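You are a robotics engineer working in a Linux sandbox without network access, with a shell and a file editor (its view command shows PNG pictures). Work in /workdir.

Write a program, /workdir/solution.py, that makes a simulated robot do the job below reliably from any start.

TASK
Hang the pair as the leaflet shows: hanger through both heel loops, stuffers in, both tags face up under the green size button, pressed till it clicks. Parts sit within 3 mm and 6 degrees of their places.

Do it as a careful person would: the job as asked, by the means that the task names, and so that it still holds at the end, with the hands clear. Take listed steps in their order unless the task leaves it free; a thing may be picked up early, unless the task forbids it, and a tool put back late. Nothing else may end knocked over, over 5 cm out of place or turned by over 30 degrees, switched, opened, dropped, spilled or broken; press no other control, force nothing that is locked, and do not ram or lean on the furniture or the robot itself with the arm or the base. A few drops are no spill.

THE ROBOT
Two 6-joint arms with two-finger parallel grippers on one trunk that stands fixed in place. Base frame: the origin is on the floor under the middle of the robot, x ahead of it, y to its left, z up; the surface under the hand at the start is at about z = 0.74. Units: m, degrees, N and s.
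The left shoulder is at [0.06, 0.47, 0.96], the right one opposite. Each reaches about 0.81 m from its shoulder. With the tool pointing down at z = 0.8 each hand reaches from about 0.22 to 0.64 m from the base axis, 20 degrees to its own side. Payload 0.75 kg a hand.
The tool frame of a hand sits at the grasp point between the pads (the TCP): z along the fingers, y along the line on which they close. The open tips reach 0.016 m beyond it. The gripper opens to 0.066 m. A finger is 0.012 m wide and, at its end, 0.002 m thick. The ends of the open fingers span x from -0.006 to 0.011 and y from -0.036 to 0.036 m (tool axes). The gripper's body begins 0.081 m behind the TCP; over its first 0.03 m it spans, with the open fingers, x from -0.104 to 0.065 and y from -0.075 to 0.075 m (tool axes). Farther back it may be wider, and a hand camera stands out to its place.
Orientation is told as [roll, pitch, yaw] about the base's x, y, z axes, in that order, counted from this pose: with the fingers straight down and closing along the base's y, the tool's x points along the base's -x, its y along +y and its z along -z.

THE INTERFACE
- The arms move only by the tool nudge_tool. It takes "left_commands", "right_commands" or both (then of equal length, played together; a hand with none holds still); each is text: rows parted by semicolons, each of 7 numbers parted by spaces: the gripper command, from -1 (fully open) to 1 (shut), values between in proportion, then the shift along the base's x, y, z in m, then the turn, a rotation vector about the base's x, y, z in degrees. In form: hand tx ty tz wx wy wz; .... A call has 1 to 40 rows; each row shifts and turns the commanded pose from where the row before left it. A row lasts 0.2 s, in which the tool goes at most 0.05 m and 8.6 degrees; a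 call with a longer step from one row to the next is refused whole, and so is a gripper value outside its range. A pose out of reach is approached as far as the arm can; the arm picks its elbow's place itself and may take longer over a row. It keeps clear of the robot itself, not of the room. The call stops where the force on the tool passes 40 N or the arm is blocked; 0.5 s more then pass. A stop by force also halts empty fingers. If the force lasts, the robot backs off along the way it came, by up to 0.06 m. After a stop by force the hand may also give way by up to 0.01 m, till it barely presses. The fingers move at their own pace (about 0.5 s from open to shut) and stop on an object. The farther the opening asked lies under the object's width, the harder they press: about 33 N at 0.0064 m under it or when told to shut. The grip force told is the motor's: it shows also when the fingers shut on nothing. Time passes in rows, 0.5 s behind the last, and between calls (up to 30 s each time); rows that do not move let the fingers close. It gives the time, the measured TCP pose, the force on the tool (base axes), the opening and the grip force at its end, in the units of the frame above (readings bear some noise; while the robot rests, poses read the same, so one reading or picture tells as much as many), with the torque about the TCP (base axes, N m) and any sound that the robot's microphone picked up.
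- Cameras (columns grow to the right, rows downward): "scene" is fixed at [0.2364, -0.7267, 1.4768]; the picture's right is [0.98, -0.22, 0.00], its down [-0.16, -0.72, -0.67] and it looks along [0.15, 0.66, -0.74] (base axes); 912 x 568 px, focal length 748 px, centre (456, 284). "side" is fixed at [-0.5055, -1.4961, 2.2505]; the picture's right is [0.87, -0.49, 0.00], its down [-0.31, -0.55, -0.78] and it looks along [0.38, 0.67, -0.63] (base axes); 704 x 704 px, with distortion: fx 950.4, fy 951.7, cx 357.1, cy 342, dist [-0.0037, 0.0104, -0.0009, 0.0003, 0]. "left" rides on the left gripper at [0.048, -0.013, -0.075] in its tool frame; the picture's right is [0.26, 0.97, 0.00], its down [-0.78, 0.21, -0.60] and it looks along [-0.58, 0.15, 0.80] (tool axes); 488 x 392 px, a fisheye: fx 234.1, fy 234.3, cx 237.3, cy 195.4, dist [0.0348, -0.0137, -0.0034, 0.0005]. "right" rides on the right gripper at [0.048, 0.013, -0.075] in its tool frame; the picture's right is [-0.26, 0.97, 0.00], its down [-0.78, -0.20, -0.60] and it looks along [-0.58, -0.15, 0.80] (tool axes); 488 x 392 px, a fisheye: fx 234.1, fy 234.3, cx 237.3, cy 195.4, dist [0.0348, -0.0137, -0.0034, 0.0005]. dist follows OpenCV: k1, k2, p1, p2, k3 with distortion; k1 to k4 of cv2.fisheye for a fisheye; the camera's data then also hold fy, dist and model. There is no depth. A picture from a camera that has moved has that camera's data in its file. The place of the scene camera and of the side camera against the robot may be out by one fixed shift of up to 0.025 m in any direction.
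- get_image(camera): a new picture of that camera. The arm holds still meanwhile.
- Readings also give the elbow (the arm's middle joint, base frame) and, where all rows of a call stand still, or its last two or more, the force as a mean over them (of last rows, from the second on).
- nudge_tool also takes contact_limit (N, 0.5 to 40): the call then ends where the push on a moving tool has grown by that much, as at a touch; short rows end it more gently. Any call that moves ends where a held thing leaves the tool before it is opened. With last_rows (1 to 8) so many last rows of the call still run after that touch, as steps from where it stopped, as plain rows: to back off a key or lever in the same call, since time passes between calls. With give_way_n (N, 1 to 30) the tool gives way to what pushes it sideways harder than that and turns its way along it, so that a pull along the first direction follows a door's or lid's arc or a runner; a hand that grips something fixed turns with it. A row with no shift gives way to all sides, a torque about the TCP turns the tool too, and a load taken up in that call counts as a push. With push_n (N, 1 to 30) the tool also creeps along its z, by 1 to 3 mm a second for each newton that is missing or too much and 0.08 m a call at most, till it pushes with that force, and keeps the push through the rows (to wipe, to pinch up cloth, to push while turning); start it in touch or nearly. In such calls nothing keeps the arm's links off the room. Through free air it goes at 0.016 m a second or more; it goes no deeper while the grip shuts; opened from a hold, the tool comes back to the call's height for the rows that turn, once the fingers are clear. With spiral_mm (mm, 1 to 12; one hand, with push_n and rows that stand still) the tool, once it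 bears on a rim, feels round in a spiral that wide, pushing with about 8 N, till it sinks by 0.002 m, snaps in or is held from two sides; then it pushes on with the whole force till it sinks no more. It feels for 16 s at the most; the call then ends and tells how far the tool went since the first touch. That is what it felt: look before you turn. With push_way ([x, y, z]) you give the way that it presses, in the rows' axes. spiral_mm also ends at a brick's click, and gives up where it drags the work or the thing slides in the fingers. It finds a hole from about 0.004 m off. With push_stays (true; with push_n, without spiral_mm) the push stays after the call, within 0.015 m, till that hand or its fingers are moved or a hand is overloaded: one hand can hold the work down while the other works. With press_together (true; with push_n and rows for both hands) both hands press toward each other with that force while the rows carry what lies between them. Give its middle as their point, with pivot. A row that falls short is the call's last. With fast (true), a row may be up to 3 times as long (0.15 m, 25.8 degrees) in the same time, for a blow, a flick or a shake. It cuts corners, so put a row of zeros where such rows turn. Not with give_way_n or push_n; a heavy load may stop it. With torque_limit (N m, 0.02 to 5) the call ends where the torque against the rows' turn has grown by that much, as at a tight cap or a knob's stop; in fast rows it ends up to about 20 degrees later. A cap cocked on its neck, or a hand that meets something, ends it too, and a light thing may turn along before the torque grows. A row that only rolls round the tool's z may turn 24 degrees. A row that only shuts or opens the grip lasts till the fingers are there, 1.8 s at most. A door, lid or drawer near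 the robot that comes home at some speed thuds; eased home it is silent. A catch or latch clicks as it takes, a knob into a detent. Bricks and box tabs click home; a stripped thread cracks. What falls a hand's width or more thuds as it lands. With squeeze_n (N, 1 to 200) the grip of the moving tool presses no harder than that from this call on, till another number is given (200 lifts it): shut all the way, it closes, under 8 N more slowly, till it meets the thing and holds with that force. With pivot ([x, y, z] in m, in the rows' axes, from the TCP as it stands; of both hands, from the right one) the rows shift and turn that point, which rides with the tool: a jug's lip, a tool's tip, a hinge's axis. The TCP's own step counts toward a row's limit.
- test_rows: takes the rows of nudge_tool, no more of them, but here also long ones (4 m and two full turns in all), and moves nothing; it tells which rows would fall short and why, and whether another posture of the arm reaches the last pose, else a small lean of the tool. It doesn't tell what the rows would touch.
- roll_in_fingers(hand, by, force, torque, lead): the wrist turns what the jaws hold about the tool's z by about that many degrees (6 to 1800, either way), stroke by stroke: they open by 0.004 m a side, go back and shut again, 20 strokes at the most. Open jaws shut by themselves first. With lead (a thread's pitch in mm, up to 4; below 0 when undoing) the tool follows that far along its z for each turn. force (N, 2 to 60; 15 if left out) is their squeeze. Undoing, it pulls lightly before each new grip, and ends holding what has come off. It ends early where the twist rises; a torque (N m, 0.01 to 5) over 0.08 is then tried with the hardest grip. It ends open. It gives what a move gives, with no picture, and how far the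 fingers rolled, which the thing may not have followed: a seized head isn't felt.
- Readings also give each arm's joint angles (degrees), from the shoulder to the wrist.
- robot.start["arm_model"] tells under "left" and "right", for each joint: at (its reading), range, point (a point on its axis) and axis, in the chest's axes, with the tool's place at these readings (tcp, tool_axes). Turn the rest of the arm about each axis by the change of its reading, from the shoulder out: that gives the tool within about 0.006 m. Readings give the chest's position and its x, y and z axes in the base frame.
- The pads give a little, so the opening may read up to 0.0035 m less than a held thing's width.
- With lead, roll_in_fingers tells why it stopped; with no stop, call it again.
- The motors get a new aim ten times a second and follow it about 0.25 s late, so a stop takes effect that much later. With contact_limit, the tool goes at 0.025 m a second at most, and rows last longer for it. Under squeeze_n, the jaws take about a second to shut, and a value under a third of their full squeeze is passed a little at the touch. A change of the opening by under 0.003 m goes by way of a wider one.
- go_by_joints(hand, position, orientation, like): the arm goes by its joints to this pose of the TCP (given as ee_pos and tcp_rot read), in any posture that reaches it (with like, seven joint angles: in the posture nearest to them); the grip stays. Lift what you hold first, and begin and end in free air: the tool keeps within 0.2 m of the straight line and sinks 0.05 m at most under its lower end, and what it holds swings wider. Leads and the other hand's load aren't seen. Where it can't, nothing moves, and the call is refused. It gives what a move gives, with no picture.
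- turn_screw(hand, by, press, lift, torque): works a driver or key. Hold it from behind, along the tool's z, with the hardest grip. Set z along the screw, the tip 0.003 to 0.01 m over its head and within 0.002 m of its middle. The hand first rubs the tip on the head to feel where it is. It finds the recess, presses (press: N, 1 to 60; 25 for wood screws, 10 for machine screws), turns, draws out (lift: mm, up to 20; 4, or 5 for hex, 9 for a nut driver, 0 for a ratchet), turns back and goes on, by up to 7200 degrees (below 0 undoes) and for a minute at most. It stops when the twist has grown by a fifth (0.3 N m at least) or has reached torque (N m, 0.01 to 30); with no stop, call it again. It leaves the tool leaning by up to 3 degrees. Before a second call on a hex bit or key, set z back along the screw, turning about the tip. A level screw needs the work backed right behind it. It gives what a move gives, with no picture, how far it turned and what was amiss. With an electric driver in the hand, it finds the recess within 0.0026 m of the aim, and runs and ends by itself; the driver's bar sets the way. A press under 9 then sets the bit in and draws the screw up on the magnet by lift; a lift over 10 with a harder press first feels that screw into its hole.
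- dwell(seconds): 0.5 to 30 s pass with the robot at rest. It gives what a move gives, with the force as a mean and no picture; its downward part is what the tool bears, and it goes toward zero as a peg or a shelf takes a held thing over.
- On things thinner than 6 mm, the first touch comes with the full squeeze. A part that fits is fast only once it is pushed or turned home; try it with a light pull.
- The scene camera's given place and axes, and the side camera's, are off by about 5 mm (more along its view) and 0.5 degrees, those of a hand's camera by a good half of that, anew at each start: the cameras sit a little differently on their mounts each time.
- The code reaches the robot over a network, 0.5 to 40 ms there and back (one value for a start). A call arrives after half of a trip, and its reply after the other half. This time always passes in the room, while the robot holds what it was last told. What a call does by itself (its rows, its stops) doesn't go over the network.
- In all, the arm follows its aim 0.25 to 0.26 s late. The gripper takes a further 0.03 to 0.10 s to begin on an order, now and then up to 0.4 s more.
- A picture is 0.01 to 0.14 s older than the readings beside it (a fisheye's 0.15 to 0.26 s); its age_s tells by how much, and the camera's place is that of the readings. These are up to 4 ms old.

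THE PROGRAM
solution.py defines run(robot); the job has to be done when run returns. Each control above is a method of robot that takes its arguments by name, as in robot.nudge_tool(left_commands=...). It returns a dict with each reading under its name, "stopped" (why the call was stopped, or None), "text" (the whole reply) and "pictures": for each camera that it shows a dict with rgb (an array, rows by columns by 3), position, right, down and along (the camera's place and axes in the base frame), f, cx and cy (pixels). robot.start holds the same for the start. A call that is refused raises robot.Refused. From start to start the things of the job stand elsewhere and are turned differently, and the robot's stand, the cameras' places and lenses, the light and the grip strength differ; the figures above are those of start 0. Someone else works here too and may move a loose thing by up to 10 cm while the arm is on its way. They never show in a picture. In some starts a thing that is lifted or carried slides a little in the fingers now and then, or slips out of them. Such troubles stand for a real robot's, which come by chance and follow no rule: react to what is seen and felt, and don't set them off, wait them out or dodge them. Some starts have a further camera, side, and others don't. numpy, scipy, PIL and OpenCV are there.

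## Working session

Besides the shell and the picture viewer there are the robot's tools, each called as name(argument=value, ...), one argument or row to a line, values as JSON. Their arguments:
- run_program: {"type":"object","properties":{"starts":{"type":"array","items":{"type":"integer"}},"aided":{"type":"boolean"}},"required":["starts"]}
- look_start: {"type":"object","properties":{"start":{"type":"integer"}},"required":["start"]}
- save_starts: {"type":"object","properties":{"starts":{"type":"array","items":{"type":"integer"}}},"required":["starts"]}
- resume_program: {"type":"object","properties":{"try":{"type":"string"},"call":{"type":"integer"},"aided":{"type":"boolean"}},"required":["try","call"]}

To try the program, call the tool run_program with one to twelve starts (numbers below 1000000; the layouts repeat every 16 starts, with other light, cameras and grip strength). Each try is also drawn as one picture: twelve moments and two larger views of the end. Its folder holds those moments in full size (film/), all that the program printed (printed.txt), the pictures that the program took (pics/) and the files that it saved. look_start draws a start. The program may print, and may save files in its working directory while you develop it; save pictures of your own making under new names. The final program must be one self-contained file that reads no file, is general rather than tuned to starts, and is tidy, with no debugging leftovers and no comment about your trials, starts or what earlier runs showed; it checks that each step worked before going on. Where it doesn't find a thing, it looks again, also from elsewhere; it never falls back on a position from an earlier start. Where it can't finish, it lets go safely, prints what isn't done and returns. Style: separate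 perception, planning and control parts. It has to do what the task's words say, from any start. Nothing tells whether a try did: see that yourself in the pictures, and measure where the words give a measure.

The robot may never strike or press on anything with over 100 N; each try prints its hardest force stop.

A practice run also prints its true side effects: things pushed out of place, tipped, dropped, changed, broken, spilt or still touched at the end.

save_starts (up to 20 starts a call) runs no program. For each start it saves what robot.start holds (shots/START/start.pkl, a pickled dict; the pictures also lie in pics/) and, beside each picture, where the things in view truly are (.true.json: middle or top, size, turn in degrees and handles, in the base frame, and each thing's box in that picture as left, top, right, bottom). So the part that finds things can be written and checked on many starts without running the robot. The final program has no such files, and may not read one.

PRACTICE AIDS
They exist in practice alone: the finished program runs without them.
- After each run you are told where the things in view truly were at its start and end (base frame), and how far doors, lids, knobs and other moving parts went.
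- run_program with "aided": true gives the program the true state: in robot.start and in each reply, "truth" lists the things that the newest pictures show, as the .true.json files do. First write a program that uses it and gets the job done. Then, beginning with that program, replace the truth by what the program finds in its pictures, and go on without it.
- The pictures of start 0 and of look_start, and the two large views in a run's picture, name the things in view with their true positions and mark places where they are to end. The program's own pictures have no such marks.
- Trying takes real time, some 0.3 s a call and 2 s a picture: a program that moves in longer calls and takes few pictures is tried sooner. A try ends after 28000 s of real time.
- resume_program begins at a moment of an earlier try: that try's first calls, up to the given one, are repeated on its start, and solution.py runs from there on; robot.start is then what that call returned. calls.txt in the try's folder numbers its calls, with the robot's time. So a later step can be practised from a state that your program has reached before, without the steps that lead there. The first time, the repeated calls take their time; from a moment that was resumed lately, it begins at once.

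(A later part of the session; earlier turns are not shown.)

```bash
cd /workdir && cat src/25_parts.py src/40_belief.py
```

```text
# ======================================================================================
# Models: the parts (millimetres)
# ======================================================================================

def finger_mesh(side, material, grow=0.0):
    """One finger in the tool frame, with its tip at y = 0."""
    sections = [(15.0, -1.4, 8.7, 0.0, 1.4), (-38.3, -20.7, 19.2, 5.4, 24.8),
                (-46.1, -23.5, 26.2, 6.2, 26.3), (-50.2, -25.0, 27.5, 6.6, 26.3),
                (-58.6, -28.1, 24.0, 7.4, 26.3)]
    rings = [level([(back - grow, side * (inner - grow)), (front + grow, side * (inner - grow)),
                    (front + grow, side * (outer + grow)), (back - grow, side * (outer + grow))], z)
             for z, back, front, inner, outer in sections]
    rings[0][:, 2] += grow
    return Mesh([loft(rings, material), box(-24, 26, side * 3, side * 26, -90, -53, "unknown")])


def hand_mesh():
    """The gripper's rail, its rear housing, the camera and the wrist, in the tool frame."""
    return Mesh([box(-36, 26, -76, 76, -108, -81, "unknown"), box(-116, -36, -28, 28, -140, -90, "unknown"),
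                 box(26, 66, -25, 25, -102, -72, "unknown"), box(-45, 38, -38, 38, -235, -104, "unknown")])


def jig_mesh():
    """Origin on the table under the middle of the pins, x toward the shoes."""
    base = [(-92, -60), (-2.4, -60), (-2.4, 60), (-92, 60)]
    lofts = [loft([level(base, 0), level(base, 5.3)], ["unknown", "table", "metal"]),
             box(-71.6, -12.6, -19.4, 19.4, 5.3, 62, "blue"),
             box(-82, 6.7, -24, 24, 62, 70, "white")]
    for side in (-1, 1):
        lofts += [box(-41, -15.3, side * 24.2, side * 50, 62, 74, "white"),
                  turned(0, side * 13, [(2.6, 70.01), (2.6, 78), (1.2, 81)], "steel", 10)]
    return Mesh(lofts)


def hanger_mesh():
    """Origin under the plate between its holes, x toward the bar."""
    plate = np.array([(17, 0), (17, 13), (17, 22.1), (8, 22.1), (3, 22.1), (-6, 22.1), (-9.3, 17.4),
                      (-12.7, 12.8), (-16, 8.1), (-16, 0), (-3.5, 0), (3.5, 0)])
    hole = np.roll(oval(0, 13, 3.15, size=12), 1, axis=0)
    hook = [(-56 - 13 * math.sin(a), 13 * math.cos(a) - 13) for a in np.linspace(0, math.pi, 9)]
    lofts = [prism(mirrored([(-16, 8.1), (-38, 8.1), (-44, 2.5)]), 0, 4, "black"),
             tube([(18, -60, 2), (18, 60, 2)], 1.9, "black"),
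             tube(level([(-43, 0)] + hook + [(-50.2, -26)], 2), 1.9, "black", size=6),
             turned(-28.1, 0, [(3.4, 4), (3.4, 14.4), (1.6, 18)], "black", 10)]
    for side in (-1, 1):
        lofts += [pierced(plate * (1, side), hole * (1, side), 0, 4, "black"),
                  turned(18, side * 60, [(1.9, 0.7), (1.9, 6.2)], "black", 8)]
    return Mesh(lofts)


def tag_mesh(material):
    """Origin under the hole, the tail toward -x."""
    outline = mirrored([(9.2, 4), (9.2, 17.8), (7, 20), (0, 20), (-12, 20), (-46.7, 20), (-48.9, 17.8)])
    lofts = [pierced(outline, oval(0, 0, 4.3, size=14), 0, 1, material)]
    if material == "kraft":
        lofts.append(prism(oval(-24.8, 0, 13.3, size=20), 1, 1.05, "print"))
    else:
        lofts.append(box(-31, -21, -13.5, 13.5, 1, 1.05, "steel"))
    return Mesh(lofts)


def rest_mesh():
    """The board with the pedestals of the tags and the hanger."""
    return Mesh([box(-39.8, 39.8, -130, 130, 0, 7.7, "wood"), box(-20, 20, -45, -25, 7.7, 22, "wood"),
                 box(-20, 20, -110, -90, 7.7, 22, "wood"), box(-36, 30, 57, 73, 7.7, 22, "wood")])


def button_mesh(side, top):
    return Mesh([turned(0, 0, [(9.3, 0), (9.3, 15.4), (8.5, 16)], [side, side, top, top])])


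def stuffer_mesh():
    """Origin under the middle, x along the longer width."""
    profile = [(3.5, 0), (0, 4.2), (0, 57), (1.3, 61.3), (4.9, 64)]
    return Mesh([loft([level(oval(0, 0, 19.8 - inset, 15.4 - inset, 2.38, 20), z)
                       for inset, z in profile], "pulp")])


# The left shoe's skin: rings from the sole up over the collar and down to the insole.  A row
# holds a ring's Fourier terms: x in cos 0..3, sin 1..2; y in sin 1..4, cos 0..2; z in cos 0..4.
SHOE_X = [(88.5, 83.1, 1.4, -1.5, -0.5, -0.3), (86.7, 84.0, 1.7, 1.0, -1.3, -0.1),
          (88.3, 82.4, -0.2, 0.3, -0.6, 0.1), (86.2, 77.9, -0.3, 2.1, -1.1, 0.3),
          (69.3, 67.1, 2.4, -1.7, -0.5, 0.3), (57.2, 48.0, -1.1, 0.6, 0.4, -0.1),
          (47.2, 38.0, 0.6, -2.0, 0.0, -0.4), (44.4, 37.1, -0.8, -1.6, -0.9, -0.3),
          (42.7, 34.4, 0.8, -1.1, 0.2, -0.2), (44.9, 30.0, 2.3, 0.9, 0.1, 0.3),
          (48.0, 31.5, 0.0, -1.5, 0.0, 0.0)]
SHOE_Y = [(32.7, 6.1, 5.7, -1.6, -1.0, 0.7, 0.8), (38.3, 2.5, 7.1, -1.7, 0.2, -0.4, -1.2),
          (36.1, 2.0, 6.6, -2.2, 0.3, -0.6, -1.1), (34.9, 1.1, 5.0, -2.9, 0.0, -0.3, -1.6),
          (34.1, 3.5, 5.7, 1.0, 0.3, 0.2, -1.1), (29.8, 2.1, 7.9, 0.8, 0.1, -0.1, -0.2),
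          (28.1, -0.7, 0.8, -0.6, 0.2, 0.2, 0.2), (28.5, 0.5, 1.1, 0.2, -0.1, 0.3, -0.1),
          (23.3, 1.4, 1.1, 0.2, -0.1, -0.2, 0.3), (21.2, 0.9, 2.2, 0.4, -0.3, 0.0, -0.2),
          (21.6, 0.0, 2.4, 0.0, 0.0, 0.0, 0.0)]
SHOE_Z = [(3.2, 4.6, 1.6, 0.2, 0.2), (5.7, 2.3, 2.9, 1.8, 1.0), (19.5, -2.5, 3.1, 1.2, 0.1),
          (30.2, -3.0, 7.8, -2.8, -2.7), (39.4, 2.1, 3.7, 0.0, 0.4), (60.8, -1.6, -2.0, -2.4, 0.8),
          (66.6, 5.0, 7.2, -1.3, -2.0), (68.5, 6.9, 9.5, 1.0, -1.7), (73.7, 3.7, 7.1, 1.4, -1.3),
          (69.6, 4.3, 8.1, 0.9, -0.7), (20.0, 0.0, 0.0, 0.0, 0.0)]
SHOE_LOOP = [(4.9, 43.6), (4.1, 60.6), (-3.5, 67.6), (-6.4, 70.4), (-7.1, 77.0), (-2.6, 82.2),
             (3.4, 81.6), (6.6, 77.4), (7.7, 69.6), (8.4, 58.1)]
SHOE_STRAP = [(93.0, -30.5, 35.2), (92.6, -30.6, 60.3), (93.7, -18.1, 73.2), (96.6, 0.9, 75.1),
              (94.2, 20.6, 71.5), (91.6, 32.2, 59.2), (91.9, 34.9, 37.1)]


def shoe_mesh(side):
    """Origin on the table under the heel loop, x toward the toe; side is 1 for the left shoe."""
    size = 28
    angles = np.outer(np.arange(5), np.arange(size)) * 2 * math.pi / size
    cos, sin = np.cos(angles), np.sin(angles)
    rings = np.stack([SHOE_X @ np.r_[cos[:4], sin[1:3]], side * (SHOE_Y @ np.r_[sin[1:], cos[:3]]),
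                      SHOE_Z @ cos], axis=-1)

    def heel(width, rear, front, border=1):
        return [rear if k < width else "unknown" if k < width + border else front
                for k in np.abs(np.arange(size) + 0.5 - size / 2)]

    collar = heel(10, "purple", "cloth")
    skin = loft(rings, ["unknown", "sole", "sole", heel(4, "purple", "cloth", 3), "cloth", "cloth", "cloth",
                        collar, collar, collar, heel(10, "lining", "unknown"), "lining"])
    path = np.array(SHOE_LOOP)
    out = unit(np.gradient(path, axis=0)) @ [[0, 0.5], [-0.5, 0]]
    loop = loft([[(a[0], -4.8, a[1]), (a[0], 4.8, a[1]), (b[0], 4.8, b[1]), (b[0], -4.8, b[1])]
                 for a, b in zip(path + out, path - out)], "cloth")
    path = np.array(SHOE_STRAP) * (1, side, 1)
    out = unit((path - (0, 0, 30)) * (0, 1, 1))
    half = 9 * ((1, 0, 0) - 0.38 * out * np.maximum(out[:, 2:], 0.3))
    strap = loft(np.stack([path - half, path + half, path + half - 5 * out, path - half - 5 * out], 1), "cloth")
    return Mesh([skin, loop, strap])


@dataclass(eq=False)
class Kind:
    """A sort of thing: its shape, the materials to look for, the turn after which it looks the
    same, how far the shape may be off the real one, how high its axis is if it lies on its side, and
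    how much less well than others it stands out from the table."""
    name: str
    mesh: Mesh
    colours: tuple
    period: float = 2 * math.pi
    roughness: float = 0.25 * MM
    lying_height: float = 0.0
    faintness: float = 0.0
    skin: np.ndarray = field(init=False)
    hull: np.ndarray = field(init=False)

    def __post_init__(self):
        self.skin = self.mesh.surface(1.5 * MM)
        self.hull = self.mesh.surface(max(4 * MM, self.mesh.radius / 12))

    def stances(self):
        """The poses in which it rests on a level surface, each with the turn that leaves it alike."""
        lying = frame(self.lying_height * UP, rot_x(math.pi / 2)), math.pi
        return [(np.eye(4), self.period)] + [lying] * (self.lying_height > 0)


ROUND = 1e-6
JIG = Kind("jig", jig_mesh(), ("blue", "white", "metal"), roughness=0.35 * MM)
REST = Kind("rest", rest_mesh(), ("wood", "kraft"), roughness=0.5 * MM)
HANGER = Kind("hanger", hanger_mesh(), ("black",))
KRAFT_TAG = Kind("kraft tag", tag_mesh("kraft"), ("kraft",))
BARCODE_TAG = Kind("barcode tag", tag_mesh("white"), ("white",))
LEFT_SHOE, RIGHT_SHOE = (Kind(name, shoe_mesh(side), ("cloth", "purple", "lining"), roughness=0.5 * MM, faintness=0.08)
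                         for name, side in (("left shoe", 1), ("right shoe", -1)))
STUFFER = Kind("stuffer", stuffer_mesh(), ("pulp",), period=math.pi, lying_height=15.4 * MM)
BUTTON = Kind("green button", button_mesh("green", "lit green"), ("green", "lit green"), period=ROUND,
              lying_height=9.3 * MM, faintness=0.11)
OTHER_BUTTONS = [Kind(colour + " button", button_mesh(colour, colour), (colour,), period=ROUND)
                 for colour in ("yellow", "red")]
SHOES, TAGS = (LEFT_SHOE, RIGHT_SHOE), (KRAFT_TAG, BARCODE_TAG)

FINGERS = [finger_mesh(side, "black") for side in (-1, 1)]
FINGER_MASKS = [finger_mesh(side, "unknown", grow=0.5) for side in (-1, 1)]
HAND = hand_mesh()
# The rail of the fingers, which covers the foot of the hand camera's picture.
RAIL_MASK = Mesh([box(-40, -34, -300, 300, -110, -56.5, "unknown")])

# The robot's own deck, which overhangs the table.
DECK_EDGE, DECK_TOP = 0.18, 0.835
DECK = Mesh([box(-200, DECK_EDGE / MM, -600, 600, 785, DECK_TOP / MM, "unknown")])


def place(x, y, z, yaw=0):
    """A level pose given in millimetres and degrees."""
    return flat(x * MM, y * MM, z * MM, yaw * DEG)


# Where the rest offers its parts.
ON_REST = {HANGER: place(17.1, 65, 22), KRAFT_TAG: place(20, -35.3, 22), BARCODE_TAG: place(20, -100.3, 22)}


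# ======================================================================================
# Perception: one Gaussian estimate of arms, cameras and things
# ======================================================================================

def sigmas(shift, turn):
    """Six standard deviations from millimetres and degrees, each one number or three."""
    return np.r_[np.broadcast_to(shift, 3) * MM, np.broadcast_to(turn, 3) * DEG]


def carry(pose):
    """Maps the twist of a frame, in its own axes, to that of a frame fixed to it at this pose."""
    return np.kron(np.eye(2), pose[:3, :3].T) @ lever(pose[:3, 3])


def spread_about(pivot, sigma):
    """The covariance of a frame's twist, from deviations about a pivot pose given in that frame."""
    matrix = carry(inverse(pivot))
    return matrix @ np.diag(np.square(sigma)) @ matrix.T


class Belief:
    """An error-state Kalman filter over frames; each frame owns six of its slots."""

    def __init__(self):
        self.frames = []
        self.covariance = np.zeros((0, 0))

    def add(self, item, sigma):
        size = len(self.covariance)
        self.covariance = np.pad(self.covariance, (0, 6))
        self.covariance[size:, size:] = np.diag(np.square(sigma))
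        self.frames.append(item)
        return slice(size, size + 6)

    def spread(self, rows):
        return rows @ self.covariance @ rows.T

    def observe(self, rows, information, pull, noise):
        """Takes in evidence on the twist rows @ error, which is itself off by the noise."""
        cross = self.covariance @ rows.T
        gain = cross @ np.linalg.inv(np.eye(len(rows)) + information @ (rows @ cross + noise))
        self.covariance = self.covariance - gain @ information @ cross.T
        self.covariance = (self.covariance + self.covariance.T) / 2
        error = gain @ pull
        for item in self.frames:
            item.correct(error[item.slots])

    def fade(self, slots, keep, sigma):
        """Scales what is known of some slots by keep and adds fresh noise."""
        keep = np.broadcast_to(keep, 6)
        self.covariance[slots] *= keep[:, None]
        self.covariance[:, slots] *= keep
        self.covariance[slots, slots] += np.diag(np.square(sigma))


class Frame:
    """A pose relative to a parent (None for the room), with its error in its own axes."""

    def __init__(self, belief, local, sigma, parent=None):
        self.belief, self.local, self.parent = belief, local, parent
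        self.slots = belief.add(self, sigma)

    @property
    def pose(self):
        return self.local if self.parent is None else self.parent.pose @ self.local

    def correct(self, error):
        self.local = self.local @ frame(error[:3], rot(error[3:]))

    def rows(self):
        """The frame's twist for each slot of the belief."""
        rows = np.zeros((6, len(self.belief.covariance)))
        rows[:, self.slots] = np.eye(6)
        return rows if self.parent is None else rows + carry(self.local) @ self.parent.rows()

    def rows_from(self, other):
        """The same for its twist against another frame."""
        if other is None:
            return self.rows()
        return self.rows() - carry(inverse(other.pose) @ self.pose) @ other.rows()

    def loosen(self, spread):
        self.belief.covariance[self.slots, self.slots] += spread

    def reset(self, local, sigma, parent=None):
        self.local, self.parent = local, parent
        self.belief.fade(self.slots, 0.0, sigma)

    def attach(self, parent):
        """From now on the frame moves with this parent."""
        change = np.eye(len(self.belief.covariance))
        change[self.slots] = self.rows_from(parent)
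        self.belief.covariance = self.belief.spread(change)
        self.local = self.pose if parent is None else inverse(parent.pose) @ self.pose
        self.parent = parent


class Joints(Frame):
    """The tool's pose by the joint readings and the estimated offsets of the joints."""

    def __init__(self, belief, linkage, readings):
        super().__init__(belief, None, np.array([1.0, 1.2, 1.5, 3.0, 3.0, 3.0]) * DEG)
        self.linkage, self.readings, self.offsets = linkage, readings, np.zeros(6)

    @property
    def pose(self):
        return self.linkage.forward(self.readings + self.offsets)

    def correct(self, error):
        self.offsets = self.offsets + error

    def rows(self):
        rows = np.zeros((6, len(self.belief.covariance)))
        rows[:, self.slots] = (np.kron(np.eye(2), self.pose[:3, :3].T)
                               @ self.linkage.jacobian(self.readings + self.offsets))
        return rows


class Tool(Frame):
    """A hand's true pose: that of its joints, and a small error that changes with the posture."""

    SIGMA = sigmas(1.6, 0.45)

    def __init__(self, belief, hand, reply):
        self.hand, self.linkage = hand, Linkage(hand)
        self.joints = Joints(belief, self.linkage, self.linkage.solve(read_pose(reply, hand)))
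        super().__init__(belief, np.eye(4), self.SIGMA, self.joints)
        self.gap = reply[hand + "_finger_gap"]
        self.camera = Frame(belief, camera_mount(hand), sigmas(3.0, 0.25), self)
        self.finger_looks = self.finger_fits = 0

    def read(self, pose):
        """Takes a new reading of the tool's pose."""
        readings = self.linkage.solve(pose)
        keep = math.exp(-np.linalg.norm(readings - self.joints.readings) / (60 * DEG))
        self.joints.readings = readings
        self.local = frame(keep * self.local[:3, 3], rot(keep * rotvec(self.local[:3, :3])))
        self.belief.fade(self.slots, keep, self.SIGMA * math.sqrt(1 - keep * keep))

    def readings_for(self, poses):
        """What the joints will read when the tool truly is at these poses."""
        return self.linkage.solve(poses @ inverse(self.local)) - self.joints.offsets

    def pose_at(self, readings):
        return self.linkage.forward(readings + self.joints.offsets) @ self.local

    def fingers(self, meshes):
        """The fingers as bodies in the tool frame."""
        return [(mesh, frame((0, side * self.gap / 2, 0))) for mesh, side in zip(meshes, (-1, 1))]


class Thing(Frame):
    """A part in the room.  It is `found` while the pictures bear its pose out; once lost, it is
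    first looked for at its `leads`, each a parent and a pose on it, and then `sought` all over."""

    def __init__(self, belief, kind):
        super().__init__(belief, np.eye(4), np.zeros(6))
        self.kind, self.found, self.leftness = kind, False, 0.0
        self.leads, self.sought, self.may_have_toppled = [], False, False

    @property
    def name(self):
        return self.kind.name

    @property
    def held(self):
        return isinstance(self.parent, Tool)

    @property
    def middle(self):
        return apply(self.pose, self.kind.mesh.centre)

    def leeway(self):
        """The covariance of what may happen to it between two looks: a slide or a push."""
        if self.held:
            return spread_about(inverse(self.local) @ frame(FINGERTIP), sigmas((3, 0.8, 3), (2, 5, 2)))
        return self.level_spread(sigmas((5, 5, 0.5), (0.8, 0.8, 6)))

    def level_spread(self, sigma):
        """The covariance of deviations that are told about its middle in the room's axes."""
        return spread_about(frame(self.kind.mesh.centre, self.pose[:3, :3].T), sigma)

    def jolted(self):
        """Leads for a thing that may have been jolted: in its place, higher up, or tipped some way."""
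        middle = frame(self.kind.mesh.centre)
        tips = [middle @ frame((0, 0, 0), rot(18 * DEG * np.array(axis))) @ inverse(middle)
                for axis in ((0, 0, 0), (1, 0, 0), (-1, 0, 0), (0, 1, 0), (0, -1, 0))]
        return [(self.parent, self.local)] + [(self.parent, raised(self.local @ tip, 8 * MM)) for tip in tips]

    def settle(self, parent, stance):
        """The thing has been let go, and lies on its parent as high and as tilted as the stance."""
        self.attach(parent)
        self.local = settled(self.local, stance @ flat(0, 0, 0, yaw_of(inverse(stance) @ self.local)))
        rocking = 1.5 if self.kind is STUFFER else 0.5
        self.loosen(self.level_spread(sigmas((0.7, 0.7, 0.3), (rocking, rocking, 1))))
```

run_program(
  starts=[1000],
)

```text
start 1000: the program ran to its end; ended at 495 s after 298 calls; force stops 0; side effects: none; picture: runs/030_start1000/film.png
truly, at the start (base frame, m): studded hanger middle [0.33, 0.369, 0.771], turned -88.0 degrees; kraft tag middle [0.342, 0.27, 0.763], turned -88.0 degrees; barcode tag middle [0.344, 0.205, 0.763], turned -88.0 degrees; light blue trainer middle [0.527, -0.42, 0.782], turned -2.0 degrees; pulp stuffer middle [0.44, -0.185, 0.772], turned -142.0 degrees; light blue trainer middle [0.267, -0.192, 0.782], turned -150.0 degrees; pulp stuffer middle [0.447, -0.394, 0.772], turned 60.0 degrees; green size button middle [0.306, 0.126, 0.748], turned -69.0 degrees; yellow size button middle [0.42, 0.22, 0.748], turned -90.0 degrees; red size button middle [0.46, 0.28, 0.748], turned -90.0 degrees; tag rest middle [0.341, 0.305, 0.751], turned -88.0 degrees; shoe strap middle [0.272, -0.2, 0.802], turned to -0.0 degrees (shut 0.0, open 110.0); leaflet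 middle [0.7, -0.083, 0.873], turned -97.0 degrees; shoe strap middle [0.527, -0.411, 0.802], turned to -0.0 degrees (shut 0.0, open 110.0)
truly, at the end (base frame, m): studded hanger middle [0.306, -0.05, 0.819], turned -90.0 degrees; kraft tag middle [0.305, -0.03, 0.815], turned 179.0 degrees; barcode tag middle [0.305, -0.07, 0.816], turned 0.0 degrees; light blue trainer middle [0.433, -0.006, 0.782], turned -89.0 degrees; pulp stuffer middle [0.398, -0.095, 0.795], turned -91.0 degrees; light blue trainer middle [0.432, -0.094, 0.782], turned -90.0 degrees; pulp stuffer middle [0.398, -0.006, 0.795], turned 91.0 degrees; green size button middle [0.304, -0.05, 0.825], turned -21.0 degrees; tag rest middle [0.341, 0.304, 0.751], turned -88.0 degrees; yellow size button middle [0.42, 0.22, 0.748], turned -90.0 degrees; shoe strap middle [0.442, -0.094, 0.802], turned to -0.0 degrees (shut 0.0, open 110.0)
truly, parts that move: shoe strap turns from 0 (shut) to 110 (open) degrees: -0 at the start, -0 to -0 on the way, -0 at the end; shoe strap turns from 0 (shut) to 110 (open) degrees: -0 at the start, -0 to -0 on the way, -0 at the end; shoe strap turns from 0 (shut) to 110 (open) degrees: -0 at the start, -0 to -0 on the way, -0 at the end; shoe strap turns from 0 (shut) to 110 (open) degrees: -0 at the start, -0 to -0 on the way, -0 at the end; shoe strap turns from 0 (shut) to 110 (open) degrees: -0 at the start, -0 to -0 on the way, -0 at the end; shoe strap turns from 0 (shut) to 110 (open) degrees: -0 at the start, -0 to -0 on the way, -0 at the end; shoe strap turns from 0 (shut) to 110 (open) degrees: -0 at the start, -0 to -0 on the way, -0 at the end; shoe strap turns from 0 (shut) to 110 (open) degrees: -0 at the start, -0 to -0 on the way, -0 at the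 end
The pair is hung.
```

```bash
cd /workdir && cat src/30_camera.py && cat dev/debug.py
```

```text
# ======================================================================================
# Perception: pictures and the edges of models in them
# ======================================================================================

def shade_features(rgb):
    """Log brightness (weighted down, as shading changes it) and two log colour ratios."""
    logs = np.log(np.asarray(rgb, np.float32) + 14)
    return logs @ np.float32([[0.13, 0.71, -0.41], [0.19, -0.71, -0.41], [0.07, 0.0, 0.82]])


PALETTE_FEATURES = shade_features(list(PALETTE.values()))
# Where the table lies in shadow, the green button stands out from it by brightness more than by hue.
LIT_OR_SHADED = PALETTE_FEATURES + np.multiply.outer((0, 0.25), np.outer(["green" in name for name in PALETTE], (1, 0, 0)))


class Picture:
    """An image with its lens model; points are given in the camera's frame."""

    def __init__(self, data):
        self.rgb = np.ascontiguousarray(data["rgb"])
        self.smooth = cv2.GaussianBlur(self.rgb.astype(np.float32), (0, 0), 0.6)
        self.features = shade_features(self.smooth)
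        self.coarse_features = cv2.pyrDown(self.features)
        self.height, self.width = self.rgb.shape[:2]
        self.focal = np.array([data["f"], data.get("fy", data["f"])])
        self.centre = np.array([data["cx"], data["cy"]])
        self.fisheye = data.get("model") == "fisheye"
        self.dist = np.array(data.get("dist", np.zeros(5)), float)
        axes = np.array([data["right"], data["down"], data["along"]], float).T
        self.told_pose = frame(data["position"], orthonormal(axes))
        # From close by, a button's side looks as light as its top.
        self.looks = np.arange(len(MATERIAL))
        self.looks[MATERIAL["green"]] = MATERIAL["lit green" if self.fisheye else "green"]

    def _bend(self, angle):
        k, square = self.dist, angle * angle
        return 1 + square * (k[0] + square * (k[1] + square * (k[2] + square * k[3])))

    def _distort(self, plane):
        (x, y), k = plane.T, self.dist
        square = x * x + y * y
        gain = 1 + square * (k[0] + square * (k[1] + square * k[4]))
        return np.c_[x * gain + 2 * k[2] * x * y + k[3] * (square + 2 * x * x),
                     y * gain + k[2] * (square + 2 * y * y) + 2 * k[3] * x * y]

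    def project(self, points):
        if self.fisheye:
            radius = np.hypot(points[:, 0], points[:, 1]) + 1e-12
            angle = np.minimum(np.arctan2(radius, points[:, 2]), 1.5)
            plane = points[:, :2] * (angle * self._bend(angle) / radius)[:, None]
        else:
            plane = points[:, :2] / np.maximum(points[:, 2:], 1e-3)
            plane = self._distort(np.clip(plane, -1.5, 1.5))
        return plane * self.focal + self.centre

    def rays(self, pixels):
        bent = (np.asarray(pixels, float) - self.centre) / self.focal
        if self.fisheye:
            radius = np.hypot(bent[:, 0], bent[:, 1]) + 1e-12
            angle = radius
            for _ in range(4):
                angle = radius / self._bend(angle)
            return np.c_[bent * (np.sin(angle) / radius)[:, None], np.cos(angle)]
        plane = bent
        for _ in range(3):
            plane = plane + bent - self._distort(plane)
        return unit(np.c_[plane, np.ones(len(plane))])

    def shows(self, pixels, margin=4):
        inside = np.all((pixels > margin) & (pixels < (self.width - margin, self.height - margin)), 1)
        if self.fisheye:
            inside &= np.linalg.norm(pixels - self.centre, axis=1) < 1.03 * self.focal[0] - margin
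        return inside

    def colours(self, pixels):
        """Colours at a 2-D array of pixel places."""
        return cv2.remap(self.smooth, np.float32(pixels), None, cv2.INTER_LINEAR,
                         borderMode=cv2.BORDER_REPLICATE)


def cast(rays, bodies, ground):
    """Depth and material that rays from the camera meet.  Bodies are (mesh, pose) in the
    camera's frame, ground is the pose of the table's plane."""
    slope = rays @ ground[:3, 2]
    depth = np.where(slope < -0.05, (ground[:3, 3] @ ground[:3, 2]) / np.minimum(slope, -0.05), 9.0)
    material = np.where(depth < 9.0, MATERIAL["table"], MATERIAL["unknown"])
    for mesh, pose in bodies:
        centre = apply(pose, mesh.centre)
        near = np.flatnonzero(centre @ centre - np.maximum(rays @ centre, 0) ** 2 < mesh.radius ** 2)
        eye = inverse(pose)[:3, 3]
        heights = mesh.normals @ eye - mesh.offsets
        front = np.flatnonzero(heights > 1e-7)
        if not len(near) or not len(front):
            continue
        corners = (mesh.vertices - eye)[mesh.faces[front]]
        walls = np.float32(unit(np.cross(np.roll(corners, -1, axis=1), corners)).transpose(1, 2, 0))
        for chunk in np.array_split(near, 1 + len(near) * len(front) // 60000):
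            local = np.float32(rays[chunk] @ pose[:3, :3])
            inside = np.minimum(np.minimum(local @ walls[0], local @ walls[1]), local @ walls[2])
            ray, face = np.divmod(np.flatnonzero(inside > -1e-7), len(front))
            face = front[face]
            reach = heights[face] / np.maximum(-np.sum(local[ray] * mesh.normals[face], 1), 1e-9)
            order = np.argsort(-reach)
            ray, face, reach = chunk[ray[order]], face[order], reach[order]
            closer = reach < depth[ray]
            depth[ray[closer]] = reach[closer]
            material[ray[closer]] = mesh.materials[face[closer]]
    return depth, material


class Outline:
    """Points along the edges of one body that should show as a change of material."""

    def __init__(self, view, mesh, pose, spacing=2.0, most=260):
        picture, bodies = view.picture, view.bodies + [(mesh, pose)]
        front = mesh.normals @ inverse(pose)[:3, 3] > mesh.offsets
        one, other = front[mesh.edge_faces.T]
        edges = mesh.edges[(one != other) | (mesh.marked & one)]
        ends = apply(pose, mesh.vertices)[edges]
        lengths = np.linalg.norm(np.diff(unit(ends), axis=1)[:, 0], axis=1) * picture.focal[0]
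        run = np.cumsum(lengths)
        marks = np.arange(0.3, run[-1], max(spacing, run[-1] / (4 * most)))
        index = np.searchsorted(run, marks)
        share = (1 - (run[index] - marks) / lengths[index])[:, None]
        points = ends[index, 0] * (1 - share) + ends[index, 1] * share
        pixels = picture.project(points)
        keep = np.flatnonzero(picture.shows(pixels))
        along = unit(ends[index, 1] - ends[index, 0])
        normals = unit(picture.project(points + 1e-4 * along) - pixels) @ [[0, 1], [-1, 0]]
        depth, _ = cast(unit(points[keep]), bodies, view.ground)
        keep = keep[depth > np.linalg.norm(points[keep], axis=1) - 0.7 * MM]
        sides = np.vstack([pixels[keep] - 1.3 * normals[keep], pixels[keep] + 1.3 * normals[keep]])
        pairs = view.materials(picture.rays(sides), bodies).reshape(2, -1).T
        useful = np.flatnonzero((pairs[:, 0] != pairs[:, 1]) & np.all(pairs != MATERIAL["unknown"], 1))
        if len(useful) > most:
            useful = useful[np.linspace(0, len(useful) - 1, most).astype(int)]
        keep = keep[useful]
        self.picture, self.pairs = picture, pairs[useful]
        self.points = apply(inverse(pose), points[keep])
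        self.pixels, self.normals = pixels[keep], normals[keep]
        self.offsets = self.strengths = None

    def __len__(self):
        return len(self.points)

    def scan(self, reach):
        """Finds, across each edge, how well every place matches the expected contrast."""
        steps = np.arange(-reach - 2, reach + 3)
        lines = self.pixels[:, None] + steps[:, None] * self.normals[:, None]
        along = 0.8 * (self.normals @ [[0, 1], [-1, 0]])[:, None]
        colours = (self.picture.colours(lines - along) + self.picture.colours(lines + along)) / 2
        features = shade_features(colours)
        change = features[:, 2:] - features[:, :-2]
        expected = (LIT_OR_SHADED[:, self.pairs[:, 1]] - LIT_OR_SHADED[:, self.pairs[:, 0]])[:, :, None]
        match = np.maximum(np.sum(change * unit(expected), axis=3), 0)
        agreement = match / (np.linalg.norm(change, axis=2) + 1e-6)
        quality = np.max(agreement ** 2 * np.tanh(match / (0.03 + 0.25 * np.linalg.norm(expected, axis=3))), axis=0)
        slope = np.linalg.norm(colours[:, 2:] - colours[:, :-2], axis=2)
        before, peak, after = slope[:, :-2], slope[:, 1:-1], slope[:, 2:]
        crest = (peak >= before) & (peak > after)
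        self.offsets = steps[2:-2] + np.where(
            crest, 0.5 * (after - before) / np.maximum(2 * peak - before - after, 1e-6), 0)
        self.strengths = quality[:, 1:-1] * crest
        return self

    def moved(self, pose):
        """How far each point has gone across its edge with the body at this pose."""
        return np.sum((self.picture.project(apply(pose, self.points)) - self.pixels) * self.normals, 1)

    def matches(self, pose, width):
        """Misfit in pixels of each point to its likeliest edge, and the weight of that."""
        gaps = self.offsets - self.moved(pose)[:, None]
        weights = self.strengths * np.exp(-0.5 * (gaps / width) ** 2)
        best = np.argmax(weights, axis=1)[:, None]
        return np.take_along_axis(gaps, best, 1)[:, 0], np.take_along_axis(weights, best, 1)[:, 0]

    def gradient(self, pose):
        """Pixels across each edge for a twist of the body in its own frame."""
        points = apply(pose, self.points)
        base = self.picture.project(points)
        across = np.array([np.sum((self.picture.project(points + 1e-5 * axis) - base) * self.normals, 1)
                           for axis in pose[:3, :3].T]).T / 1e-5
        return np.c_[across, np.cross(self.points, across)]

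    def shift_scores(self, reach, coarse=1):
        """Mean edge match of the outline for every shift up to reach steps of coarse pixels."""
        features = self.picture.coarse_features if coarse > 1 else self.picture.features
        size = (2 * reach + 1, 2 * reach + 1)
        total = np.zeros(size, np.float32)
        chosen = np.linspace(0, len(self) - 1, min(len(self), 110)).astype(int)
        for pixel, normal, pair in zip(self.pixels[chosen] / coarse, self.normals[chosen], self.pairs[chosen]):
            a, b = (cv2.getRectSubPix(features, size, tuple(map(float, pixel + s * normal)))
                    for s in (-1.3, 1.3))
            expected = PALETTE_FEATURES[pair[1]] - PALETTE_FEATURES[pair[0]]
            contrast = math.sqrt(expected @ expected)
            change = b - a
            match = np.maximum(change.reshape(-1, 3) @ (expected / contrast), 0).reshape(size)
            agreement = match * match / (np.einsum("ijk,ijk->ij", change, change) + 1e-9)
            total += agreement * np.tanh(match / (0.04 + 0.3 * contrast))
        return total / len(chosen)


GOOD_MATCH, SURE_MATCH = 0.27, 0.45


@dataclass
class View:
    """A picture and what is expected in it, in the camera's frame.  If given, `is_plain` tells of
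    points in the table's plane whether bare table shows there."""
    picture: Picture
    ground: np.ndarray
    bodies: list
    is_plain: object = None

    def materials(self, rays, bodies):
        depth, materials = cast(rays, bodies, self.ground)
        if self.is_plain:
            materials[(materials == MATERIAL["table"]) & ~self.is_plain(rays * depth[:, None])] = MATERIAL["unknown"]
        return self.picture.looks[materials]

    def outline(self, mesh, pose):
        return Outline(self, mesh, pose)


class EdgeFit:
    """The pose of a mesh that best matches a picture, given the covariance `spread` of a guess.

    `information` and `pull` are the picture's evidence on the twist from the guess, `score` is
    the mean match of the `count` visible edge points, `surprise` the twist's squared distance."""

    FEWEST = 14

    def __init__(self, view, mesh, guess, spread, roughness, start=np.zeros(6)):
        self.view, self.mesh, self.guess, self.spread = view, mesh, guess, spread
        self.twist, self.score, self.surprise = start, 0.0, 0.0
        self.information, self.pull = np.zeros((6, 6)), np.zeros(6)
        self.pixel = np.linalg.norm(apply(guess, mesh.centre)) / view.picture.focal[0]
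        self.slack = roughness / self.pixel
        self.outline = view.outline(mesh, self.pose)
        self.width, self.other_starts = 1.0, []

    @property
    def pose(self):
        return self.guess @ frame(self.twist[:3], rot(self.twist[3:]))

    @property
    def count(self):
        return len(self.outline)

    @property
    def merit(self):
        """The score, less what few points may score by chance."""
        return self.score - 0.6 / math.sqrt(self.count + 1)

    def _blurs(self, spread):
        """The main twists of a covariance, and how many pixels the edges move with each."""
        values, vectors = np.linalg.eigh(spread)
        root = vectors * np.sqrt(np.maximum(values, 0))
        _, pixels, ways = np.linalg.svd(self.outline.gradient(self.pose) @ root, full_matrices=False)
        return ways @ root.T, pixels / math.sqrt(self.count)

    def search(self):
        """Slides the outline over the picture to where it matches best, and notes from where
        else to start for the twists that no sliding makes up for."""
        if self.count < self.FEWEST:
            return self
        self.width = np.linalg.norm(self._blurs(self.spread)[1])
        if self.width < 1.5:
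            return self
        middle = self.outline.points.mean(axis=0)
        pixels = self.view.picture.project(apply(self.pose, middle + 1e-5 * np.eye(4, 3, -1)))
        slope = (pixels[1:] - pixels[0]).T / 1e-5 @ lever(middle)[:3]
        scatter = slope @ self.spread @ slope.T + np.eye(2)
        gain = self.spread @ slope.T @ np.linalg.inv(scatter)
        twists, blurs = self._blurs(self.spread - gain @ slope @ self.spread)
        self.width = np.linalg.norm(blurs)
        self.other_starts = [times * twist for times in (1.2, -1.2, 2.4, -2.4)
                             for twist, blur in zip(twists[:2], blurs) if abs(times) * blur > 3.5]
        reach = 3 * math.sqrt(np.linalg.eigvalsh(scatter)[1])
        coarse = 2 if reach > 14 and self.mesh.radius / self.pixel > 28 else 1
        reach = int(min(reach / coarse + 1, 45))
        scores = cv2.GaussianBlur(self.outline.shift_scores(reach, coarse), (0, 0),
                                  float(np.clip(0.4 * self.width / coarse, 0.5, 2.0)))
        shifts = coarse * (np.argwhere(np.ones_like(scores))[:, ::-1] - reach)
        merit = scores.ravel() * np.exp(-0.02 * np.sum((shifts @ np.linalg.inv(scatter)) * shifts, axis=1))
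        self.twist, self.score = self.twist + gain @ shifts[np.argmax(merit)], merit.max()
        return self

    def refine(self):
        """Draws the edges onto those of the picture, with an ever narrower window."""
        narrowest = max(1.0, self.slack)
        width = float(np.clip(1.3 * self.width, 1.6 * narrowest, 8.0))
        while self.count >= self.FEWEST:
            if np.abs(self.outline.moved(self.pose)).mean() > 1.5:
                self.outline = self.view.outline(self.mesh, self.pose)
                if self.count < self.FEWEST:
                    break
            self.outline.scan(int(2 * width + 3))
            for _ in range(2):
                self._step(width)
            if width == narrowest:
                self.score = self.outline.matches(self.pose, width)[1].mean()
                self.surprise = self.twist @ np.linalg.solve(self.spread, self.twist)
                return self
            width = max(narrowest, width / 1.5)
        self.score = 0.0
        return self

    def _step(self, width):
        """One Gauss-Newton step.  Each kind of edge may be biased, as blur and glare shift it."""
        gaps, weights = self.outline.matches(self.pose, width)
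        gradient = self.outline.gradient(self.pose)
        low, high = self.outline.pairs.T
        kinds = np.minimum(low, high) * len(MATERIAL) + np.maximum(low, high)
        biases = (kinds[:, None] == np.unique(kinds)) * np.sign(high - low)[:, None]
        columns = np.c_[gradient, biases * math.hypot(0.25, 0.5 * self.slack)]
        weighted = columns.T * (weights / (0.8 * width) ** 2)
        normal, pull = weighted @ columns, weighted @ (gaps + gradient @ self.twist)
        hidden = normal[:6, 6:] @ np.linalg.inv(normal[6:, 6:] + np.eye(len(pull) - 6))
        self.information = normal[:6, :6] - hidden @ normal[6:, :6]
        self.pull = pull[:6] - hidden @ pull[6:]
        self.twist = self.spread @ np.linalg.solve(np.eye(6) + self.information @ self.spread, self.pull)


def best_fit(view, mesh, guess, spread, roughness):
    """Fits from further starts until one fit is sure."""
    best = EdgeFit(view, mesh, guess, spread, roughness).search().refine()
    for start in list(best.other_starts):
        if best.merit > SURE_MATCH:
            break
        fit = EdgeFit(view, mesh, guess, spread, roughness, start).search().refine()
        best = max(best, fit, key=lambda one: one.merit - 0.003 * one.surprise)
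    return best




# ---------------- development hooks (not part of the final file) ----------------
import pickle as _pk, time as _tm, traceback as _tb, sys as _sys
np.set_printoptions(suppress=True, linewidth=200, precision=2)
_ONLY = None
_DROP = []
_RNG = np.random.default_rng(int(re.findall(r"\d+", os.getcwd() + "0")[-1]))
_LOG = open('log.txt', 'w') if __name__ != 'sol' else None
_ST = {'clock': 0.0, 'pic': 0, 'call': 0, 'truth': None}
_KINDS = {k.name: k for k in [v for v in list(globals().values()) if isinstance(v, Kind)] + OTHER_BUTTONS}
def _log(*a):
    print('%6.1f' % _ST['clock'], *a, file=_LOG, flush=True)
class _Proxy:
    def __init__(s, r): s.r = r; s.start = r.start; s.Refused = r.Refused
    def nudge_tool(s, **k):
        drop = _ST.pop('drop', None)
        if drop:
            key = drop + '_commands'; rows = k[key].split('; '); n = _RNG.integers(2, max(3, len(rows) - 4)); g = max(-1, 1 - 2 * (_ST['last'][drop + '_finger_gap'] + 0.008) / FULL_GAP)
            k[key] = '; '.join(rows[:n] + ['%.3f ' % g + r.split(' ', 1)[1] for r in rows[n:n + 3]])
            rep = dict(s.r.nudge_tool(**k)); rep['stopped'] = 'TESTDROP row %d of %d at %s' % (n, len(rows), rep[drop + '_ee_pos'])
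        else: rep = s.r.nudge_tool(**k)
        _ST['x'] = 0; _ST['clock'] = rep['clock']; _ST['call'] += 1; _ST['last'] = rep
        extra = [l[:160] for l in rep['text'].split('\n') if l and not l.startswith(('left', 'right', 'clock', 'chest', 'taken', 'stops so far', 'stopped in'))]
        if extra or rep['stopped']: _log('   TEXT', rep['stopped'], extra)
        return rep
    def go_by_joints(s, **k):
        _ST['call'] += 1
        try: rep = s.r.go_by_joints(**k)
        except s.Refused as e: _log('   GOREFUSED', str(e)[:150]); raise
        _ST['clock'] = rep['clock']; _ST['last'] = rep
        if rep['stopped']: _log('   GOSTOP', rep['stopped'])
        return rep
    def get_image(s, **k):
        rep = s.r.get_image(**k); _ST['pic'] += 1; _ST['call'] += 1; _ST['data'] = rep['pictures'][k['camera']]; _ST['truth'] = rep.get('truth'); return rep
def _state(sc):
    fr = sc.belief.frames
    return dict(cov=np.float32(sc.belief.covariance) if False else sc.belief.covariance.copy(), frames=[dict(local=f.local, parent=fr.index(f.parent) if f.parent is not None else None,
        **{k: getattr(f, k) for k in ('readings', 'offsets', 'gap', 'found', 'leftness', 'finger_fits', 'finger_looks', 'may_have_toppled') if hasattr(f, k)}, kind=f.kind.name if hasattr(f, 'kind') else None) for f in fr],
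        bare=np.packbits(sc.table.bare), strange=[(e, np.packbits(c)) for e, c in sc.table.strange], cams=list(sc.cameras))
def _wrap(cls, name):
    def deco(fn):
        old = getattr(cls, name)
        setattr(cls, name, lambda s, *a, **k: fn(old, s, *a, **k))
    return deco
_CEN = {'light blue trainer': 82.3, 'studded hanger': -25.7, 'kraft tag': -19.9, 'barcode tag': -19.9}
if _LOG:
    os.makedirs('st', exist_ok=True)
    @_wrap(Job, 'look')
    def _(old, s, camera, *watched):
        before = _state(s.scene); t0 = _tm.process_time(); out = old(s, camera, *watched); d = dict(_ST['data'])
        d['rgb'] = cv2.imencode('.png', d['rgb'])[1]
        _pk.dump(dict(before=before, after=_state(s.scene), camera=camera, data=d, truth=_ST['truth'], watched=[s.scene.things.index(t) for t in watched]), open('st/%03d.pkl' % _ST['pic'], 'wb'))
        _log('  pic', _ST['pic'], 'call', _ST['call'], camera, '%.1fs' % (_tm.process_time() - t0), ' '.join('%s%s:%.2f/%d/%.0f%s' % ('*' * (t in watched), t.name[:3], x.fit.merit, x.fit.count, x.fit.surprise, '' if x.good else '!!' if x.refuted else '!') for t, x in out.items() if x.fit.count or t in watched))
        for t in watched:
            if t.kind is HANGER and not t.held and t.parent: _log('     hanger', t.local[:3, 3] / MM, '%.1f' % (yaw_of(t.local) / DEG))
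            if t.held:
                g = s.__dict__.get('_grasp'); e = twist_between(inverse(g.pose), t.local); tip = FINGERTIP - t.local[:3, 3]
                _log('     in hand', (e[:3] + np.cross(e[3:], tip)) / MM, e[3:] / DEG, 'gap %.1f' % (t.parent.gap / MM))
        return out
    @_wrap(Arm, 'follow')
    def _(old, s, path, learn=True):
        q0 = s.readings; load = s.scene.load_of(s.tool)
        if load and len(path) > 9 and load.name.split()[-1] in _DROP: _DROP.remove(load.name.split()[-1]); _ST['drop'] = s.hand
        try: old(s, path, learn)
        finally:
            e = twist_between(s.tool.pose_at(path[-1]), s.tool.pose); m = twist_between(s.tool.pose_at(q0), s.tool.pose_at(path[-1]))
            _log('    mv', s.hand[0], 'n%d %.1fmm' % (len(path), np.linalg.norm(m[:3]) / MM), 'err', np.round(e[:3] / MM, 1), np.round(e[3:] / DEG, 1), 'dq', np.clip((path[-1] - q0) / DEG, -9, 9), 'qe', (s.readings - path[-1]) / DEG, 'trim', s.trim[:, 1:3].ravel() / DEG, 'el %.0f' % (s.readings[2] / DEG), 'F', _ST['last'][s.hand + '_contact_force'])
    @_wrap(Arm, 'push_down')
    def _(old, s, f):
        p = s.tool.pose; old(s, f); e = twist_between(p, s.tool.pose); _log('    push', f, e[:3] / MM, e[3:] / DEG, _ST['last'][s.hand + '_contact_force'])
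    @_wrap(Arm, 'shut')
    def _(old, s, f):
        old(s, f); _log('  shut', f, 'gap %.1f' % (s.tool.gap / MM), _ST['last'][s.hand + '_gripper_force'])
    @_wrap(Job, 'steer')
    def _(old, s, arm, aim, *a):
        try: old(s, arm, aim, *a)
        finally: e = twist_between(aim(), arm.tool.pose); _log('   steered', e[:3] / MM, e[3:] / DEG)
    @_wrap(Job, 'carry_out')
    def _(old, s, c, step):
        T = c.grasp.pose; s._grasp = c.grasp
        msg = 'CARRY %s %s %s tip %s lean %.0f%s roll %.0f cost %.1f from %s %.0f to %s %.0f call %d' % (c.thing.name, c.tool.hand, 'final' if c.goal.base else 'aside', np.round(apply(T, FINGERTIP) / MM), math.degrees(math.acos(min(1, -T[2, 2]))), 'c' if T[2, 0] < -1e-3 else 'b', math.degrees(math.asin(T[2, 1])), c.cost, np.round(c.thing.pose[:3, 3] / MM), yaw_of(c.thing.pose) / DEG, np.round(c.goal.pose[:3, 3] / MM), yaw_of(c.goal.pose) / DEG, _ST['call'])
        _log(msg)
        old(s, c, step)
        m = c.goal.miss(c.thing); _log('PLACED', c.thing.name, '%.1f mm %.1f %.1f deg' % (m[0] / MM, m[1] / DEG, m[2] / DEG), (inverse(c.goal.pose) @ c.thing.pose)[:3, 3] / MM)
    @_wrap(Scene, 'discover')
    def _(old, s, thing, cams):
        r = old(s, thing, cams); _log('  discover', thing.name, cams, r, np.round(thing.pose[:3, 3] / MM), '%.0f' % (yaw_of(thing.pose) / DEG), 'tilt %.0f' % (tilt_of(thing.pose) / DEG)); return r
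    @_wrap(Job, 'bring')
    def _(old, s, arm, thing, goal, check):
        try: old(s, arm, thing, goal, check)
        except Setback as e: _log('  BRINGFAIL', e); raise
        m = goal.miss(thing); _log('  brought', thing.name, '%.1f mm %.1f %.1f deg' % (m[0] / MM, m[1] / DEG, m[2] / DEG), (inverse(goal.pose) @ thing.pose)[:3, 3] / MM, 'el %.0f' % (arm.readings[2] / DEG))
    @_wrap(Job, 'square_up')
    def _(old, s, arm, h):
        old(s, arm, h); _log('  SQUARED %.1f' % (yaw_of(inverse(s.scene.one(JIG).pose) @ h.pose) / DEG))
    @_wrap(Job, 'advance')
    def _(old, s, step):
        try: old(s, step)
        except Setback as e: _log('SETBACK', step.kind.name, ':', e); raise
    @_wrap(Job, 'unload')
    def _(old, s, arm, thing, step):
        _log('UNLOAD', thing.name)
        try: old(s, arm, thing, step)
        except Setback as e: _log('UNLOADFAIL', e); raise
    @_wrap(Scene, 'refind_load')
    def _(old, s, tool, m):
        r = old(s, tool, m); _log('  REFIND', r); return r
    if _ONLY:
        _ls = leaflet_steps
        leaflet_steps = lambda: [x for i, x in enumerate(_ls()) if i in _ONLY]
    _run = run
    def run(robot):
        try: _run(_Proxy(robot))
        except Exception: _log('EXC', _tb.format_exc()); print(_tb.format_exc()[-300:])
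        _log('END cpu %.0f pics %d calls %d' % (_tm.process_time(), _ST['pic'], _ST['call']))
```

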